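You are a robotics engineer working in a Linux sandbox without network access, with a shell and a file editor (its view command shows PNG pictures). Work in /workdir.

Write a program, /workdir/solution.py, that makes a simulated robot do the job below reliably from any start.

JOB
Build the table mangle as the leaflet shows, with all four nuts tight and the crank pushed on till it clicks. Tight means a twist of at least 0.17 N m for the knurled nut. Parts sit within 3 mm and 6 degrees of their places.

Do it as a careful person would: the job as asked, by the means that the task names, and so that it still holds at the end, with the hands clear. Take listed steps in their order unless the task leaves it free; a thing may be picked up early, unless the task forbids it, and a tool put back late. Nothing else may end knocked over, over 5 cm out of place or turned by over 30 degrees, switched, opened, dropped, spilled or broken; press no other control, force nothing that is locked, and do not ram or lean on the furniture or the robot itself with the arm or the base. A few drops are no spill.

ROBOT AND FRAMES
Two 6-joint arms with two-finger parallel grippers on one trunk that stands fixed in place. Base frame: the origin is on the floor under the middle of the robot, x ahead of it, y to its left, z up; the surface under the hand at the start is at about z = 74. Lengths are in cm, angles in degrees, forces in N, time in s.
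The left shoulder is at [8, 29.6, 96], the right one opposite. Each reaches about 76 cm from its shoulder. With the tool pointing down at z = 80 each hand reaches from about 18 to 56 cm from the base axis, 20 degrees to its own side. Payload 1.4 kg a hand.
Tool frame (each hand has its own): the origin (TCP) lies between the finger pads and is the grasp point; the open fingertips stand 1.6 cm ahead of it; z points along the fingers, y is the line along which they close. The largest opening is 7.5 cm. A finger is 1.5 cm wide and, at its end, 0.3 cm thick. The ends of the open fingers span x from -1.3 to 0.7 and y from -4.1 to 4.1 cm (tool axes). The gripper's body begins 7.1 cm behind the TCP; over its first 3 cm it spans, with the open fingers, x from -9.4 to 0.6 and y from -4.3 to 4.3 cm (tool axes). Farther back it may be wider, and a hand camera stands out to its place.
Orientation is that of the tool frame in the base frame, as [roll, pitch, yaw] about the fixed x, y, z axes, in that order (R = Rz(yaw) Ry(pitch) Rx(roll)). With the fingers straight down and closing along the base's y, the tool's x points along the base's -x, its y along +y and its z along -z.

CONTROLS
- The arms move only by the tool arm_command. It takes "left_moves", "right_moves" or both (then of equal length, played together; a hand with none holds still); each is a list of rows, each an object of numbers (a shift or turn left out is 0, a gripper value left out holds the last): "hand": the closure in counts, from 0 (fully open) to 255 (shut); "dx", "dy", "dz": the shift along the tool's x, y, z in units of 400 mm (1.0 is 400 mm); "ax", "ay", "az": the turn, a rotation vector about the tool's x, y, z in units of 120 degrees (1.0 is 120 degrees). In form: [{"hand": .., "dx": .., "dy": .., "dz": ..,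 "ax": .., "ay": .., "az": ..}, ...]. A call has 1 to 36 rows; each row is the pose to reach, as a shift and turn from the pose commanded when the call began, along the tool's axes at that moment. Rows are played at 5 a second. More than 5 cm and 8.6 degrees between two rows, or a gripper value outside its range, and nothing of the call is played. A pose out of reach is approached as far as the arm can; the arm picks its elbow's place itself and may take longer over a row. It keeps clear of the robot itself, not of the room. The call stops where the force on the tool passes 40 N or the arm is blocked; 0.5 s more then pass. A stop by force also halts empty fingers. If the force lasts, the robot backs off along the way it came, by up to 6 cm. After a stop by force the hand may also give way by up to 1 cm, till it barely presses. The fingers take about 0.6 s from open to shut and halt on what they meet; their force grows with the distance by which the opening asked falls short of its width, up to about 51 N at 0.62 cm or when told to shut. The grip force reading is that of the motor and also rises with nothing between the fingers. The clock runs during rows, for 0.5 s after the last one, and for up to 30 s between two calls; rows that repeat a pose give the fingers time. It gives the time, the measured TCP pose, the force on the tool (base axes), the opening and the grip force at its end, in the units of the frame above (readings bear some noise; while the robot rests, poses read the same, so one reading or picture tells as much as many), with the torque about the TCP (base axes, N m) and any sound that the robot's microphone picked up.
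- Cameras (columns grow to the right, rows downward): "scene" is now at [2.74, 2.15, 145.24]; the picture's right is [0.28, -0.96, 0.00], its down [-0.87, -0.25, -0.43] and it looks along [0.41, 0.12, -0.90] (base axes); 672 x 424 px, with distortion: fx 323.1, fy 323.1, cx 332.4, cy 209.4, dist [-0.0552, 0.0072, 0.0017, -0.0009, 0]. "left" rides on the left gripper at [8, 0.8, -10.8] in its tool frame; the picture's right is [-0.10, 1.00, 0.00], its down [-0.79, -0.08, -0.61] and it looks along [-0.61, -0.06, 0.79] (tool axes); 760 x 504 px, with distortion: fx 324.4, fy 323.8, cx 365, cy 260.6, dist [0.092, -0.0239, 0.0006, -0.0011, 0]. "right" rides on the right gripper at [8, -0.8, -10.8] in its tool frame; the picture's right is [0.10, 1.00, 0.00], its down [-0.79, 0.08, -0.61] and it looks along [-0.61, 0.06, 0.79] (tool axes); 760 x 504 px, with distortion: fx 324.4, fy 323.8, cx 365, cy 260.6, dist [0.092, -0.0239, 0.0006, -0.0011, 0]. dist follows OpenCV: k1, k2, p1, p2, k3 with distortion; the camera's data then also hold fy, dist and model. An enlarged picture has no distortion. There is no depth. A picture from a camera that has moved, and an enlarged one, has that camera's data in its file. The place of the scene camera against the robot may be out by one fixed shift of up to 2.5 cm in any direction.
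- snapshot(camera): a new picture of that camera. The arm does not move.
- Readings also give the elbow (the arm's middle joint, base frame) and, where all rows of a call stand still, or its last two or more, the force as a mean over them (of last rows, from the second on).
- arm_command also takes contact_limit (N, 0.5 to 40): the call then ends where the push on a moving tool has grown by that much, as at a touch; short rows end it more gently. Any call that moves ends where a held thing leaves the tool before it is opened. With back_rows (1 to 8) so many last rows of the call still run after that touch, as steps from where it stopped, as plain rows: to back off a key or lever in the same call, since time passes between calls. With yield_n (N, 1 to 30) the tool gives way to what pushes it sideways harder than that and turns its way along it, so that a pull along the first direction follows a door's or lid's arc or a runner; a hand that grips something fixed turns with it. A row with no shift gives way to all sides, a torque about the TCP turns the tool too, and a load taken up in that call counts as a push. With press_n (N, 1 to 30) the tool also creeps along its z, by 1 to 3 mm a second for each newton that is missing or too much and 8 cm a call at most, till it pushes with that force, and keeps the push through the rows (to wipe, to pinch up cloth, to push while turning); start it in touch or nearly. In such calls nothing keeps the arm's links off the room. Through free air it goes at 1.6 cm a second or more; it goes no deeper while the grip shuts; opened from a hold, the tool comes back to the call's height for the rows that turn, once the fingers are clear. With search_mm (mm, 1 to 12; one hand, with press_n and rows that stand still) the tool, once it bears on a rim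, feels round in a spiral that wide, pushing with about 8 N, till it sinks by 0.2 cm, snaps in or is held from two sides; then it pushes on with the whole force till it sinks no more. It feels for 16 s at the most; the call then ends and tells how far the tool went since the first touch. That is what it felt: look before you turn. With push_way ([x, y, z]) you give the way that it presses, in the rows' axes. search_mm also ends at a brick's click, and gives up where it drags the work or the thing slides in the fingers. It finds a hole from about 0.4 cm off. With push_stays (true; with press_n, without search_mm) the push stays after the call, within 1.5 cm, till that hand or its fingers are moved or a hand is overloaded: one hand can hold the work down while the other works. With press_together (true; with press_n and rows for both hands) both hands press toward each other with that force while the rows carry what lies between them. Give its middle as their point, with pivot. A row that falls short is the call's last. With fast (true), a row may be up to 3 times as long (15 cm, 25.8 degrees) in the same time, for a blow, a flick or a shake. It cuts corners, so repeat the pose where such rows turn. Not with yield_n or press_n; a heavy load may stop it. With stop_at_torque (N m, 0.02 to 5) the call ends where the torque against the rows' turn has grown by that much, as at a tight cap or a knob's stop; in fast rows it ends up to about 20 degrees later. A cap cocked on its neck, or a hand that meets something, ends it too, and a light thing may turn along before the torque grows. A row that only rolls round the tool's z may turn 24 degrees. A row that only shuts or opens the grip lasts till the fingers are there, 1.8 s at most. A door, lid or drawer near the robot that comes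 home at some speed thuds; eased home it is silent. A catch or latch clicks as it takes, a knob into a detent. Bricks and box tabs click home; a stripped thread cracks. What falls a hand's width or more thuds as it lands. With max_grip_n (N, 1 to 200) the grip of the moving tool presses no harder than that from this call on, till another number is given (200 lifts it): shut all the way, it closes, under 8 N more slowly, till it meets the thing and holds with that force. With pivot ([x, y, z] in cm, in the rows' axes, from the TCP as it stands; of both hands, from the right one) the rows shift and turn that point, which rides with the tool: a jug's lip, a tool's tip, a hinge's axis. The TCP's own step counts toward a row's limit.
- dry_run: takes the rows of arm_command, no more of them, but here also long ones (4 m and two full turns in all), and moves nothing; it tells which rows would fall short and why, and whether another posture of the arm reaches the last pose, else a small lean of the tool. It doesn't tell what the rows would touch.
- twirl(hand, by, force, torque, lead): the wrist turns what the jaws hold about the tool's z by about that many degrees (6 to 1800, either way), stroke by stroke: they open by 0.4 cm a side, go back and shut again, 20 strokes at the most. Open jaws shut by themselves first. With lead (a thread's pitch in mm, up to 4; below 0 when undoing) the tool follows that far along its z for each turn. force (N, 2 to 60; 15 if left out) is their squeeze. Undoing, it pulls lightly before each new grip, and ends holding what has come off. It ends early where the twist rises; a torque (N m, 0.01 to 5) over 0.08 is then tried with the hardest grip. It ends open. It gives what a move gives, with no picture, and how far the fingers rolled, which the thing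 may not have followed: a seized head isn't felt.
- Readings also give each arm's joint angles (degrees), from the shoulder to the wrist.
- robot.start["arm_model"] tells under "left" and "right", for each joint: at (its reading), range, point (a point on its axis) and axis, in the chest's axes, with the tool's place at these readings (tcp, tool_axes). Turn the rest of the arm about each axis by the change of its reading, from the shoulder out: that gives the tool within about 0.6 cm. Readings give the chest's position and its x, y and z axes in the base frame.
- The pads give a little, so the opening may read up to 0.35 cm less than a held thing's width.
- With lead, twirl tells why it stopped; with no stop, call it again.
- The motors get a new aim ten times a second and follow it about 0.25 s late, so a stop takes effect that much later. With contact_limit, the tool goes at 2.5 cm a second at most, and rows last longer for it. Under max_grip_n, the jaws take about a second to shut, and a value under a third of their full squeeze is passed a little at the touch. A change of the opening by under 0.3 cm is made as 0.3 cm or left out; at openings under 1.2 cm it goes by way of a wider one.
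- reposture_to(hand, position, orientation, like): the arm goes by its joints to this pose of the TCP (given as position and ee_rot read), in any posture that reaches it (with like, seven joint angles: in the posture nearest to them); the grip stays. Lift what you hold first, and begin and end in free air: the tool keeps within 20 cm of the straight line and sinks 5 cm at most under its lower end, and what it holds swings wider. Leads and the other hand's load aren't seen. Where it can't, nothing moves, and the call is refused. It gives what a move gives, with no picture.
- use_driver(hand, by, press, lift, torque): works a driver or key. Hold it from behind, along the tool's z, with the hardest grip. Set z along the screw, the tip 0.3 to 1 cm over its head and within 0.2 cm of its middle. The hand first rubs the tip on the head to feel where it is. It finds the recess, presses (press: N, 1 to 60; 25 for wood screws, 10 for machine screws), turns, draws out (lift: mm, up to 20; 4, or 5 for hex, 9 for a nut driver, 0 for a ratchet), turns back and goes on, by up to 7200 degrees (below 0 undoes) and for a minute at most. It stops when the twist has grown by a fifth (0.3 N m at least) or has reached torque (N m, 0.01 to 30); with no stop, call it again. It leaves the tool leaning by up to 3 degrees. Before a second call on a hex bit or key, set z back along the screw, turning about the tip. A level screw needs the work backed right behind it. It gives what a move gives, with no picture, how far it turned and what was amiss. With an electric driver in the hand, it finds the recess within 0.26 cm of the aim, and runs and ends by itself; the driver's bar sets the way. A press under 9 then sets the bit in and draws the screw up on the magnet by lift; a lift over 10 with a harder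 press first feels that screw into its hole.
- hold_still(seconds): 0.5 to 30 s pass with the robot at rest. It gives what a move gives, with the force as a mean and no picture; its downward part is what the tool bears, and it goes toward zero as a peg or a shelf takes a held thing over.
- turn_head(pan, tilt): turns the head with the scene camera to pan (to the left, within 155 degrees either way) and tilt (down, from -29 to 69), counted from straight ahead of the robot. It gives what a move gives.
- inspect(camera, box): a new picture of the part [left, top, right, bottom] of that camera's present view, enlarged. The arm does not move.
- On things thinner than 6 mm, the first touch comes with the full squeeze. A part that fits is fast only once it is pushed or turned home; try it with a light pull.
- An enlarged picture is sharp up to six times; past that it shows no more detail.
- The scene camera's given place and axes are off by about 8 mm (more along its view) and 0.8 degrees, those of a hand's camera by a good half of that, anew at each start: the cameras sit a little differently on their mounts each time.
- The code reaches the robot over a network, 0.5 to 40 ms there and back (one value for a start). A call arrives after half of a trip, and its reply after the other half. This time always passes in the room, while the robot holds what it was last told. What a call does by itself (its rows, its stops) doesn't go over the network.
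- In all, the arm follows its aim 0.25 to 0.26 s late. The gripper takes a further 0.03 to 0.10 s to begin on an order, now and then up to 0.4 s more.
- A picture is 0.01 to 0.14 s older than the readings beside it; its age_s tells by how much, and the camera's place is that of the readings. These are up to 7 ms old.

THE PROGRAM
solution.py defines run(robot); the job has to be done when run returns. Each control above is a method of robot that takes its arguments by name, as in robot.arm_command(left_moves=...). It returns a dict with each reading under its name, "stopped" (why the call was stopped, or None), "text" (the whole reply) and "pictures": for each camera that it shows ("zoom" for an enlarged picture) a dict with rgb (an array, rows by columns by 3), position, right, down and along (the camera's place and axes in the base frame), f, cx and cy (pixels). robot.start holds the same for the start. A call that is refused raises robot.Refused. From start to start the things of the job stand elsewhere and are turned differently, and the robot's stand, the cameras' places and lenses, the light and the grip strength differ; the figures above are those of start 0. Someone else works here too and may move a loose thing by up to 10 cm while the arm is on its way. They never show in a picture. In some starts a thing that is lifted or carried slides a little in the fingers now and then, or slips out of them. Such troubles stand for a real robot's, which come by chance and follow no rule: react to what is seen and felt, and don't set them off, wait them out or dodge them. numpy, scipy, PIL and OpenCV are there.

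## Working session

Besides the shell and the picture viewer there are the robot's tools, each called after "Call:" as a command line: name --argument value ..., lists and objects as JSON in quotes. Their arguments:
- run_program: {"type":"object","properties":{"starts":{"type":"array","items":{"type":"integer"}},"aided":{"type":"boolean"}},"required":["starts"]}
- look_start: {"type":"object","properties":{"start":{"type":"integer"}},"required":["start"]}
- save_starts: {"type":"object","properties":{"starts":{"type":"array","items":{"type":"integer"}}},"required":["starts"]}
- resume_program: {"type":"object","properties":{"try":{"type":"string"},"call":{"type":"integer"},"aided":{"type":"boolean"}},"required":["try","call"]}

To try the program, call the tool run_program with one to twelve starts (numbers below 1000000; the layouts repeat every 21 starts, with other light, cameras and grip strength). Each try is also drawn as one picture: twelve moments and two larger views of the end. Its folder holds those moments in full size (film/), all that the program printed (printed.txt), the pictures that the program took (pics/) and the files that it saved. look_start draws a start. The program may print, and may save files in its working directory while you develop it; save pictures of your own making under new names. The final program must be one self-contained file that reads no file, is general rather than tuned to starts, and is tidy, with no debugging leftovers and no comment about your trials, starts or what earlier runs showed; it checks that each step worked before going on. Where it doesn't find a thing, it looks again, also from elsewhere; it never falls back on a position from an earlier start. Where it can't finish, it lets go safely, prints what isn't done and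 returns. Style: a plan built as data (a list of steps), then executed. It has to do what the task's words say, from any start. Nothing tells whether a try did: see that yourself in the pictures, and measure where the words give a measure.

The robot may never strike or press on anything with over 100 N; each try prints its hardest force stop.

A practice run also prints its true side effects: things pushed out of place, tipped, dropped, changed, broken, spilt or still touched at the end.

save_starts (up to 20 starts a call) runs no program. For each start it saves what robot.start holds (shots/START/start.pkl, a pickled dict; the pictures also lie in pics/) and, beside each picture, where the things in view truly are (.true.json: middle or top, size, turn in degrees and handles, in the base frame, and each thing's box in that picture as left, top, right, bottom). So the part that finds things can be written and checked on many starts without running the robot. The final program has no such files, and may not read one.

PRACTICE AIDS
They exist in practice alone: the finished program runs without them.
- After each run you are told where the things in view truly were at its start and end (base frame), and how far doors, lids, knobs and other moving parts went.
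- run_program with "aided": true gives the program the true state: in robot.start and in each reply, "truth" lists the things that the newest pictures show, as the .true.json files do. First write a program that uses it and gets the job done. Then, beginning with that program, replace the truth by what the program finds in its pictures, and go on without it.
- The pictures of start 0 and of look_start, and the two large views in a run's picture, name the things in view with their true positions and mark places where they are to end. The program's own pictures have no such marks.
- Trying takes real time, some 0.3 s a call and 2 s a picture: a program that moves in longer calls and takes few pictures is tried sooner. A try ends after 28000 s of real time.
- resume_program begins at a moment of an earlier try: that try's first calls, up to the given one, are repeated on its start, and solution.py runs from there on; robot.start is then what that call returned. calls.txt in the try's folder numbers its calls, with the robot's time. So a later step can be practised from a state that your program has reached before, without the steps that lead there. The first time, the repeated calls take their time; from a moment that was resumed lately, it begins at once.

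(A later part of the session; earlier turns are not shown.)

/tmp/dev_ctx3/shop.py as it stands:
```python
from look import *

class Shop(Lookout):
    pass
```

```bash
cd /workdir/dev; ls; wc -l geo.py kin.py parts.py space.py arm.py see.py find.py look.py shop.py move.py job.py; ls ../runs | tail -10
```

```text
__pycache__
a1.py
a2.py
a3.pkl
a3.py
a4.py
arm.py
build.py
c1.py
d1.py
d10.py
d2.py
d3.py
d4.py
d5.py
d6.py
d7.py
d8.py
d9.py
dbg.py
devtools.py
doc.txt
dryB.pkl
e1.py
e10.py
e11.py
e12.py
e13.py
e14.py
e15.py
e2.py
e3.py
e4.py
e5.py
e6.py
e7.py
e8.py
e9.py
e_20.py
ed.py
find.py
frame0.pkl
g1.py
g2.pkl
g2.py
geo.py
h1.py
job.py
k0.py
k1.py
kin.py
lib0.py
look.py
m1.py
m2.py
maps.py
mont.py
move.py
names.py
old
p1.py
p2.py
p3.py
p4.py
parts.py
parts0.py
q1.py
q10.py
q11.py
q12.py
q13.py
q14.py
q2.py
q3.py
q4.py
q5.py
q6.py
q7.py
q8.py
q9.py
s1.py
s2.py
s3.py
s4.py
s5.py
s6.py
see.py
shop.py
sight.pkl
space.py
t1.py
t10.py
t2.py
t3.py
t4.py
t5.py
t6.py
t7.py
t8.py
t9.py
t_dry.py
t_dry2.py
t_fall.py
t_map.py
t_q.py
t_rests.py
u1.py
u2.py
u3.py
u4.py
u5.py
u6.py
u7.py
u8.py
v1.py
v10.py
v11.py
v12.py
v2.py
v3.py
v4.py
v5.py
v6.py
v7.py
v8.py
v9.py
w1.py
w2.py
w3.py
   519 geo.py
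   106 kin.py
   192 parts.py
   111 space.py
   407 arm.py
   324 see.py
   177 find.py
   254 look.py
   351 shop.py
   447 move.py
   596 job.py
  3484 total
054_start79
054_start93
055_start100
055_start122
055_start20
055_start70
055_start77
055_start86
055_start90
056_start0
```

```bash
cd /workdir/dev; for f in geo kin parts space arm see find look shop move job; do diff -u ../bak/c20/$f.py $f.py; done
```

```text
--- ../bak/c20/space.py	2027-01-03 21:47:14.451077673 +0000
+++ space.py	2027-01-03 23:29:29.522221874 +0000
@@ -4,7 +4,9 @@
 
 CELL, CORNER, CELLS = 0.2, np.array([-40., -90.]), (720, 1040)
 ROBOT_BODY = Shape([box(-4, 16, -42, 42, 79, 85)] + [cone(2, foot(side)[:2], 4.5, 4.5, 85, 99) for side in SIDES])
-ROBOT_NECK = Shape([cone(2, (0, 0), 5, 5, 85, 152)])
+# The room that the robot keeps its hands out of.
+ROBOT_BULK = Shape([box(-5, 16, -42.6, 42.6, 79, 85.9), cone(2, (0, 0), 5, 5, 85, 152)] +
+                   [cone(2, foot(side)[:2], 6.1, 6.1, 85, 101.5) for side in SIDES])
 
 
 def cell_of(X):
@@ -39,7 +41,7 @@
 
     def __init__(self, items, trunk=True):
         self.heights = np.full(CELLS, TABLE, np.float32)
-        for shape, T in items + [(ROBOT_BODY, np.eye(4)), (ROBOT_NECK, np.eye(4))] * trunk:
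+        for shape, T in items + [(ROBOT_BULK, np.eye(4))] * trunk:
             stamp(self.heights, shape, T)
         self._swollen = {}
 
--- ../bak/c20/arm.py	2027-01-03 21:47:14.450012333 +0000
+++ arm.py	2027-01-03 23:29:29.522992974 +0000
@@ -147,13 +147,17 @@
             arm.clicked |= 'snap' in reply['text'] or 'click' in reply['text']
         return reply
 
+    def rows(self, commands):
+        """The rows for as many of some commanded poses as fit into one call."""
+        steps = untwist(inv(self.commanded) @ commands[:36])
+        steps = np.c_[steps[:, :3] / 40, np.degrees(steps[:, 3:]) / 120]
+        n = int(np.argmax(np.r_[np.maximum(np.abs(steps[:, :3]).max(1), np.linalg.norm(steps[:, 3:], axis=1)), 2] > 1))
+        return [dict(zip(('dx', 'dy', 'dz', 'ax', 'ay', 'az'), map(float, step))) for step in steps[:n]]
+
     def play(self, commands, closure=None, **options):
         """Plays commanded poses as rows. Returns why the arm stopped, or None."""
         while len(commands):
-            steps = untwist(inv(self.commanded) @ commands[:36])
-            steps = np.c_[steps[:, :3] / 40, np.degrees(steps[:, 3:]) / 120]
-            n = int(np.argmax(np.r_[np.maximum(np.abs(steps[:, :3]).max(1), np.linalg.norm(steps[:, 3:], axis=1)), 2] > 1))
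-            rows = [dict(zip(('dx', 'dy', 'dz', 'ax', 'ay', 'az'), map(float, step))) for step in steps[:n]]
+            rows = self.rows(commands)
             if closure is not None:
                 rows[0]['hand'] = closure
             reply = self.take_reply(self.robot.arm_command(**{self.side + '_moves': rows}, **options))
@@ -162,7 +166,7 @@
             if reply['stopped'] or 'out of reach' in reply['text']:
                 self.commanded = self.measured
                 return reply['stopped'] or CUT_SHORT
-            self.commanded, commands = commands[n - 1], commands[n:]
+            self.commanded, commands = commands[len(rows) - 1], commands[len(rows):]
         return None
 
     def rest(self):
@@ -283,16 +287,37 @@
         way = [self.commanded] + commands[:max(1, passed)][::-1]
         self.play(np.concatenate([between(a, b, 2.2, 7.) for a, b in zip(way, way[1:])]))
 
-    def back_off(self, relief):
-        """Draws the tool out of whatever it is close to, by the shortest straight way that ends in free air."""
+    def clearance(self, T):
+        """How far the hand is from the robot's body at some poses."""
+        _, finger_points, body_points = hand(self.opening)
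+        return ROBOT_BULK.distance(apply(T, np.vstack([finger_points[::4], body_points]))).min(-1)
+
+    def way_out(self, T, relief):
+        """The nearest pose in free air to which the tool may be drawn straight up or back from a pose, or None."""
         load = None if self.held is None else apply(self.in_hand, self.held.kind.skin)
-        self.commanded, T = self.measured, self.T
         ways = unit([(0, 0, 1), (0, 0, 1) - T[:3, 2], -T[:3, 2], (0, 0, 1) + unit(foot(self.side) - T[:3, 3])])
         goals = np.array([shift(*way * length) @ T for length in np.arange(0, 14) for way in ways])
         q, room = self.joints(goals)
-        ok = (room > 0) & self.free(q, relief, self.opening, 0.6, load, shy=False)
-        if ok.any() and not ok[0]:
-            self.move(goals[np.argmax(ok / (1 + self.shuns(goals)))], 1.)
+        ok = (room > 0) & self.free(q, relief, self.opening, 0.6, load, shy=False) & (self.clearance(goals) > 1.2)
+        return None if not ok.any() else T if ok[0] else goals[np.argmax(ok / (1 + self.shuns(goals)))]
+
+    def back_off(self, relief):
+        """Draws the tool out of whatever it is close to; where the robot would not let it, after a step aside."""
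+        self.commanded, T = self.measured, self.T
+        asides = np.array([shift(x, y) @ T for radius in (0.8, 2.) for x, y in circle(radius, n=12)])
+        points = apply(asides, hand(self.opening)[1])
+        merits = self.clearance(asides) - 50 * (points[..., 2] < relief.under(points, 0.1)).mean(1)
+        for start in [T, *asides[np.argsort(-merits)[:10]]]:
+            goal = self.way_out(start, relief)
+            if goal is T:
+                return
+            if goal is not None and self.joints(start)[1] > 0 and self.allows([start, goal]):
+                return self.move([start, goal], 1.)
+
+    def allows(self, goals):
+        """Whether the robot would take the tool through some poses without meeting itself."""
+        commands = chain(self.side, self.joints(np.array(goals))[0])[0]
+        return 'would meet' not in self.robot.dry_run(**{self.side + '_moves': self.rows(commands)})['text']
 
     def open(self, opening):
         self.play(np.array([self.commanded] * 2), closure_for(opening))
--- ../bak/c20/shop.py	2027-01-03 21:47:14.451063363 +0000
+++ shop.py	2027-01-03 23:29:29.523169974 +0000
@@ -63,7 +63,8 @@
         for costs, arm in zip(self.costs, arms):
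             room = arm.joints(self.paths[[0, *range(3, len(self.paths))]])[1].min(0, initial=99)
             cramped = (0.25 if loose else 0.7) * np.maximum(0, 12 - room)
-            costs[self.usable] = np.where(room > 2.5, base + cramped + SHUNNED_COST * arm.shuns(self.paths[0]), np.inf)
+            failures = arm.shuns(self.paths[0])
+            costs[self.usable] = np.where((room > 2.5) & (loose * failures < 4), base + cramped + SHUNNED_COST * failures, np.inf)
 
     def check(self, k):
         """Rules out the grips with which an arm would touch something, or its camera would look the wrong way."""
```

```bash
cd /workdir/dev; cat shop.py
```

```text
from look import *

# ---------------------------------------------------------------- taking and putting

UP = np.array([0., 0, 1])
BETWEEN_PADS = line_of(np.array([0, 0, -0.3]), np.array([0, 0, 1.3]), 0.2)
REGRIP_COST, TIPPED_COST, SHUNNED_COST, BLIND_COST = 6., 1.5, 4., 4.


def lean_of(T):
    """How far tools lean forward about their closing line."""
    return np.degrees(np.arctan2(-T[..., 2, 0], -T[..., 2, 2]))


def off_table(T):
    """Tools turned back into the leans that keep the hand off the table."""
    excess = lean_of(T) - np.clip(lean_of(T), -30, 50)
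    out = np.array(T)
    out[..., :3, :3] = T[..., :3, :3] @ spin(1, np.radians(excess))
    return out, np.abs(excess)


def over(T, height):
    """Poses of the tool above some grips, in the plane of the pads."""
    out = np.array(T)
    out[..., :3, 3] += unit(UP - T[..., 2, 1, None] * T[..., :3, 1]) * height
    return out


def least_score(kind):
    """How well a close picture has to bear out a thing of some kind."""
    return 0.2 if kind is SPRING else 0.28


def widest_excess(kind):
    """How much wider than its part a grip may read; beyond that, something else is between the fingers as well."""
    return -0.08 if kind is SPRING else 0.15 if kind.small else 0.3


def between_pads(in_hand, grip):
    """The nearest pose in the hand that the pads allow: that of the grip but for a slide and a swing."""
    return twist(untwist(in_hand @ grip) * (1, 0, 1, 0, 1, 0)) @ inv(grip)


class Station:
    """A pose of a part, and what each turn and grip costs each arm there; infinite where it cannot be used.

    A loose part is lifted from there, any other goes through some motions."""

    def __init__(self, kind, T, arms, relief, motions=None, spare=None, cost=0.):
        loose = motions is None
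        self.kind, self.T, self.arms, self.relief, self.way = kind, T, arms, relief, UP if loose else unit(motions[1, :3, 3])
        self.openings = np.minimum(FULL_OPENING, kind.widths + (spare or kind.spare))
        tools = T @ kind.turns[:, None] @ kind.grips
        tools, self.tipped = off_table(tools) if loose else (tools, np.zeros(tools.shape[:2]))
        roll, lean = np.abs(tools[..., 2, 1]), np.abs(lean_of(tools))
        self.usable = (self.tipped < (20 if kind.small else 3)) & (roll < 0.55) & (lean < 51)
        tools = tools[self.usable]
        self.paths = np.array([over(tools, height) for height in (0, 1.5, 3.5, 6)]) if loose else motions[:, None] @ tools
        self.paths[..., 2, 3] += self.tipped[self.usable] / 50
        base = (cost + kind.costs / 2 + (lean / 25) ** 2 + 8 * roll + TIPPED_COST * (self.tipped > 3))[self.usable]
        self.costs, self.checked = np.full((len(arms),) + roll.shape, np.inf), [False] * len(arms)
        for costs, arm in zip(self.costs, arms):
            room = arm.joints(self.paths[[0, *range(3, len(self.paths))]])[1].min(0, initial=99)
            cramped = (0.25 if loose else 0.7) * np.maximum(0, 12 - room)
            failures = arm.shuns(self.paths[0])
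            costs[self.usable] = np.where((room > 2.5) & (loose * failures < 4), base + cramped + SHUNNED_COST * failures, np.inf)

    def check(self, k):
        """Rules out the grips with which an arm would touch something, or its camera would look the wrong way."""
        arm, costs = self.arms[k], self.costs[k][self.usable]
        openings = np.broadcast_to(self.openings, self.usable.shape)[self.usable]
        for opening in np.unique(openings):
            index = np.nonzero(np.isfinite(costs) & (openings == opening))[0]
            q = arm.joints(self.paths[:, index])[0]
            for margin, cost in ((0., np.inf), (0.15, 0.8), (0.4, 0.3)):
                costs[index[~arm.free(q, self.relief, opening, margin, shy=False).all(0)]] += cost
        cameras = self.paths[-1] @ arm.mount
        eyes = cameras[:, :3, 3]
        costs += BLIND_COST * ROBOT_BODY.blocks(apply(self.T, self.kind.shape.centre) + 0 * eyes, eyes, 0.5)
        if self.kind.small:
            sights = np.linspace(self.paths[-2, :, :3, 3] - UP, (self.paths[-2] @ arm.mount)[:, :3, 3], 16, axis=1)
            costs += BLIND_COST / 2 * ~self.relief.clear(sights[:, 2:], 0.5, 0)
        costs[cameras[:, :3, 2] @ self.way > 0.1] = np.inf
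        self.costs[k][self.usable], self.checked[k] = costs, True

    def taking(self):
        return np.where(self.tipped > 3, np.inf, self.costs)


def cheapest(stations, extra=0.):
    """The station, and the numbers of the arm, the turn and the grip, that cost least."""
    while True:
        station = min(stations, key=lambda s: (s.costs + extra).min())
        k, turn, g = np.unravel_index(np.argmin(station.costs + extra), station.costs.shape)
        if not np.isfinite((station.costs + extra)[k, turn, g]):
            raise NoGrip(f'no pose of the hand suits the {station.kind.name}')
        if station.checked[k]:
            return station, k, turn, g
        station.check(k)


def cheapest_legs(start, stops, goals):
    """Carries (arm's number, grip, from, to) from the start to one of the goals, by way of at most four stops."""
    while True:
        layers, totals = [[start]], []
        lying, back = np.zeros(1), []
        for _ in range(5 if stops else 1):
            held = lying[:, None, None] + np.array([s.taking().min(1) for s in layers[-1]])
            done = held.min(0) + np.array([s.costs.min(1) for s in goals])
            totals.append((done.min(), len(layers), np.unravel_index(np.argmin(done), done.shape)))
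            back.append(held.argmin(0))
            if stops:
                put = (held.min(0) + np.array([s.costs.min(1) for s in stops])).reshape(len(stops), -1)
                lying = put.min(1) + REGRIP_COST
                back.append(np.array(np.unravel_index(put.argmin(1), held.shape[1:])).T)
                layers.append(stops)
        total, count, (index, k, g) = min(totals, key=lambda t: t[0])
        if not np.isfinite(total):
            return None, total
        legs, end = [], goals[index]
        for n in reversed(range(count)):
            index = back[2 * n][k, g]
            legs.insert(0, (k, g, layers[n][index], end))
            if n:
                end, (k, g) = stops[index], back[2 * n - 1][index]
        unchecked = [(s, k) for k, _, *ends in legs for s in ends if not s.checked[k]]
        if not unchecked:
            return legs, total
        unchecked[0][0].check(unchecked[0][1])


class Shop(Lookout):
    """Takes things up and puts them down."""

    def pictured(self, arm, thing, spare):
        return arm.look(apply(thing.T, thing.shape.corners), spare)

    def refine(self, thing, views, spread):
        """Brings the pose of a thing that lies still up to date."""
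        steps = line_of(-spread, spread, min(0.7, spread / 2))
        hold = stiffness((spread, spread, 0.2), (1.2, 1.2, 8 * spread + 1), pose(thing.T[:3, :3].T, thing.shape.centre))
        starts = [shift(a, b) @ thing.T for a in steps for b in steps] if spread > 0.3 else [thing.T]
        score, T, _ = best_fit(views, thing.shape, starts, hold, np.clip(spread / 3, 0.1, 0.35), self.cover(thing), 4, 0.04, thing.T)
        trace('refine', thing.kind.name, score, T[:3, 3] - thing.T[:3, 3], gap(T, thing.T)[1], view=views[0], items=[(thing.shape, T)])  #DEV
        thing.T = slid_toward(views[0], thing.shape, T, thing.centre, 1 + 5 * spread) if thing.kind is SPRING else T
        return score

    def lose(self, thing, arm=None):
        """Strikes a thing off the map, and looks for it from where an arm stands."""
        self.things.remove(thing)
        self.seen &= np.linalg.norm((self.grid - thing.centre)[..., :2], axis=-1) > 14 + thing.shape.radius
        self.last_place, self.dropped = thing.centre, thing.kind.small and self.in_frame(thing)
        if arm and thing.kind.small:
            arm.open(FULL_OPENING)
            self.take_in(self.scan(arm.look(), self.ground(thing.centre), arm.tint, detail=13),
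                         lambda point: self.scan(arm.look(point[None], 3.5), point, arm.tint), 35)

    def miss(self, thing, arm):
        """Gives up a thing that a close picture does not show where the map has it."""
        self.ghosts.append(thing)
        self.lose(thing, arm)
        raise Trouble(f'the {thing.kind.name} is no longer where it was')

    def rival(self, scan, thing):
        """The small part that a scan shows best near a thing, or None."""
        found = self.identify(scan, thing.kind.paint, thing.centre, 1., 4)
        for point in scan.blobs(thing.kind.paint):
            if 0.8 < np.linalg.norm((point - thing.centre)[:2]) < 3.5 and not (found and found.score > 0.5):
                found = max(found, self.identify(scan, thing.kind.paint, point, 1., 4), key=lambda t: t.score if t else 0)
        return found

    def confirm(self, arm, thing):
        """Looks closely at a loose thing. Raises Trouble if it does not lie as the map had it."""
        kind, before = thing.kind, thing.T
        view = self.pictured(arm, thing, 2.5)
        scan = self.scan(view, thing.centre, arm.tint, thing, detail=28 if kind.small else 18)
        edges = self.refine(thing, [view], 0.8 if kind.small else 1.)
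        if edges < 0.4 and not kind.small:
            near, thing.T = (edges, thing.T), before
            edges, thing.T = max(near, (self.refine(thing, [view], 3.5) - 0.05, thing.T), key=lambda fit: fit[0])
        thing.score, shown = edges, 1.
        if kind in LONG:
            thing.T = thing.T @ shift(slid_lengthwise([arm.look()], thing.shape, thing.T, self.cover(thing)))
        if not self.in_frame(thing):
            thing.score, shown = scan.agreement(kind, thing.T, 0.04 if kind.small else 0.07)
            thing.score = max(thing.score, edges - 0.12) if kind in (SPRING, CRANK) else thing.score
            found = self.rival(scan, thing) if kind.small and shown > 0.5 else None
            if found and found.kind is NUT and collar_misread(view, found.T):
                found.score -= 0.15
            trace('confirm', kind.name, thing.score, shown, *([found.kind.name, found.score, likeness(kind, found.T, thing.T)] if found else []))  #DEV
            if found and found.score > max(0.25, thing.score + 0.03):
                if kind is WOOD and found.T[:3, 2] @ before[:3, 2] < -0.5:
                    found.T = WOOD.turned_over(found.T)
                T = found.kind.nearest(found.T, before)
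                if found.kind is not kind or gap(T, before)[1] > 14:
                    self.things[self.things.index(thing)] = found
                    raise Trouble(f'the {kind.name} lies otherwise than it seemed')
                thing.score, thing.T = found.score, T
                self.refine(thing, [view], 0.2)
        if shown < 0.2:
            thing.T = before
        elif thing.score < least_score(kind):
            thing.T = before
            self.miss(thing, arm)
        elif likeness(kind, thing.T, before) > (2 if kind.small else 2.5):
            raise Trouble(f'the {kind.name} has been moved')
        elif shown > 0.8 and (kind is WOOD and seat_misread(view, thing.T) or kind is NUT and collar_misread(view, thing.T)):
            thing.T = kind.turned_over(thing.T)
            raise Trouble(f'the {kind.name} lies the other way round')

    def check_grip(self, arm):
        """Raises Trouble if the held thing has left the fingers."""
        if arm['width'] < arm.width - 0.6:
            thing, arm.held = arm.held, None
            thing.T = arm.T @ arm.in_hand
            self.lose(thing, arm)
            raise Trouble(f'the {thing.kind.name} has slipped out of the fingers')

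    def take(self, arm, thing, grip, width):
        """Grips a thing after looking at it again, and lifts it."""
        kind = thing.kind
        arm.shunned.append(thing.T @ grip)
        self.go(arm, over(thing.T @ grip, 6), width + kind.spare)
        self.confirm(arm, thing)
        arm.reach(over(thing.T @ grip, 2.2))
        before, view = thing.T, self.pictured(arm, thing, 0.8)
        if len(in_sight(view, thing.shape, thing.T)[0]) > 40 and self.refine(thing, [view], 0.15) < least_score(kind):
            thing.T = before
            if self.refine(thing, [view], 0.7) < least_score(kind) + 0.1:
                thing.T = before
                arm.withdraw(over(arm.aim, 4))
                self.miss(thing, arm)
            arm.reach(over(thing.T @ grip, 2.2))
        if not arm.feel(thing.T @ grip) or gap(arm.T, thing.T @ grip)[0] > 0.6:
            arm.commanded = arm.measured
            arm.withdraw(over(arm.aim, 6))
            raise Trouble(f'the fingers met something on their way round the {kind.name}')
        arm.close()
        trace('gripped', kind.name, arm['width'], arm['finger_force'], untwist(inv(thing.T @ grip) @ arm.T) * UNITS)  #DEV
        if not -0.5 < arm['width'] - width < widest_excess(kind):
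            arm.open(width + kind.spare)
            arm.withdraw(over(arm.aim, 6))
            raise Trouble(f'the fingers did not close on the {kind.name}')
        arm.shunned.pop()
        arm.held, arm.grip, arm.width, arm.in_hand = thing, grip, arm['width'], between_pads(inv(arm.T) @ thing.T, grip)
        arm.destination = arm.T
        arm.withdraw(over(arm.aim, 4))
        self.check_grip(arm)

    def hold_of(self, arm, slide, swing):
        """What is known of a held thing's pose: the pads fix it but for a slide and a swing between them."""
        return stiffness((slide, 0.04, slide), (0.6, swing, 0.6), inv(arm.in_hand))

    def see_held(self, arm, views, slide):
        """Measures how a thing lies in the fingers. Returns whether it was made out."""
        thing, T = arm.held, views[0].tool
        steps = np.arange(-1, 2) if slide > 0.2 else [0]
        swings = np.arange(-2, 3) * 6 * slide if slide > (0.6 if thing.kind is SPRING else 0.2) else [0]
        swings = np.arange(-48, 49, 12) if thing.kind is NUT and slide > 1 else swings
        in_hand = between_pads(arm.in_hand, arm.grip) if slide > 0.2 else arm.in_hand
        starts = [T @ shift(a * slide, 0, b * slide) @ turn_y(c) @ in_hand for a in steps for b in steps for c in swings]
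        hold = self.hold_of(arm, slide, 0.3 if thing.kind is SPRING else 20 * slide)
        score, U, _ = best_fit(views, thing.shape, starts, hold, max(0.06, slide / 3), self.cover(thing), 5, 0.035, T @ in_hand)
        trace('held', thing.kind.name, score, untwist(inv(T) @ U @ arm.grip) * UNITS, view=views[-1], items=[(thing.shape, U), (self.frame.shape, self.frame.T)])  #DEV
        if score < (0.45 if slide < 0.2 else 0.38 if slide < 1 else 0.25) + 0.12 * (thing.kind is NUT):
            return False
        if thing.kind.small and thing.shape.distance(apply(inv(U) @ T, BETWEEN_PADS)).min() > 0.3:
            return False
        if thing.kind is SPRING:
            U = slid_toward(views[0], thing.shape, U, apply(T @ arm.in_hand, thing.shape.centre), 2.5)
        thing.T, arm.in_hand = U, inv(T) @ U
        return True

    def put(self, arm, T):
        """Sets the held thing down at a pose on the table."""
        thing = arm.held
        for height in (4, 0):
            goals = [off_table(U)[0] for U in (T @ inv(arm.in_hand), *between(T @ inv(arm.in_hand), T @ arm.grip, 9., 5.))]
            goals = [raised(U, height + TABLE + 0.03 - apply(U @ arm.in_hand, thing.shape.corners)[:, 2].min()) for U in goals]
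            goal = next((U for U in goals if arm.joints(U)[1] > 1), goals[-1])
            if height:
                self.go(arm, goal)
                self.check_grip(arm)
                thing.T = arm.T @ arm.in_hand
                views = [self.pictured(arm, thing, 2.)]
                any(self.see_held(arm, views, slide) for slide in (0.4, 1.2))
        arm.feel(goal)
        thing.T, arm.held = T, None
        arm.open(arm.width + thing.kind.spare)
        arm.withdraw(over(arm.aim, 6))

    def put_down(self, arm):
        """Sets the held thing down on the nearest bare spot that suits the grip."""
        thing, relief = arm.held, self.relief()
        thing.T = arm.T @ arm.in_hand
        others = np.full((2, 1, len(thing.kind.grips)), np.inf)
        others[self.arms.index(arm), :, np.argmin(np.abs(thing.kind.grips - arm.grip).sum((1, 2)))] = 0
        stop, _, turn, _ = cheapest([Station(thing.kind, T, self.arms, relief, cost=c) for c, T in self.free_poses(thing)], others)
        self.put(arm, stop.T @ thing.kind.turns[turn])

    def free_poses(self, thing, keep_off=(), count=420):
        """Poses in which a thing could be set down on bare table within reach, each with a cost."""
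        kind, relief = thing.kind, Relief([(t.shape, t.T) for t in self.things if t is not thing] + list(keep_off))
        spots = self.grid[inset(self.outline, self.grid) > 3][::2]
        left, right = (np.interp(np.linalg.norm((spots - foot(side))[:, :2], axis=-1), (19, 25, 45, 56), (0, 1, 1, 0))
                       for side in SIDES)
        spots, ease = spots[left + right > 0], (left + right + 6 * left * right)[left + right > 0]
        lying = [turn_z(yaw) @ rest for rest in kind.stands for yaw in kind.yaws(rest, 30)]
        poses = []
        for R in lying:
            points = spots[:, None] + apply(R, kind.skin[::1 + len(kind.skin) // 90]) * (1, 1, 0)
            room = sum((relief.under(points, margin) < TABLE + 0.05).all(1) for margin in (1.4, 3., 5.))
            weight = ease * room ** 2 * (inset(self.outline, points).min(1) > 1.5)
            for k in np.argsort(self.rng.exponential(size=len(spots)) / (weight + 1e-9))[:min(60, count // len(lying))]:
                if weight[k]:
                    poses.append((0.4 * (3 - room[k]) + np.linalg.norm(spots[k] - thing.centre) / 80, shift(*spots[k]) @ R))
        return poses

    def legs_for(self, things, goals):
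        """The thing that is best got to one of some stations, and its carries."""
        starts = [Station(t.kind, t.T, self.arms, self.relief(t)) for t in things]
        ways = [cheapest_legs(start, [], goals) for start in starts]
        for k, (thing, start) in enumerate(zip(things, starts)):
            if min(cost for _, cost in ways) > REGRIP_COST + 1 and np.isfinite(start.taking()).any():
                stops = [Station(thing.kind, T, self.arms, start.relief, cost=c) for c, T in self.free_poses(thing)]
                ways[k] = cheapest_legs(start, stops, goals)
        k = int(np.argmin([cost for _, cost in ways]))
        if ways[k][0] is None:
            raise NoGrip(f'no grip is to be had on the {things[0].kind.name}')
        return things[k], starts[k], *ways[k]

    def bring(self, things, goals):
        """Gets one of some things into a hand with a grip that suits one of some stations, regripping if need be.

        Returns the arm, the station and the pose that the thing is to have there."""
        kind = things[0].kind
        for _ in range(7):
            thing, start, legs, cost = self.legs_for(things, goals)
            k, g, _, end = legs[0]
            arm, grip, width = self.arms[k], kind.grips[g], kind.widths[g]
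            thing.T = thing.T @ kind.turns[np.argmin(start.taking()[k, :, g])]
            T = end.T @ kind.turns[np.argmin(end.costs[k, :, g])]
            trace('legs', kind.name, len(legs), cost, arm.side, 'leans', lean_of(thing.T @ grip), lean_of(T @ grip), thing.centre, T[:3, 3])  #DEV
            self.take(arm, thing, grip, width)
            arm.destination = T @ grip
            if len(legs) == 1:
                return arm, end, T
            self.put(arm, T)
            things = [thing]
        raise Trouble(f'the {kind.name} does not come to lie as it should')
```

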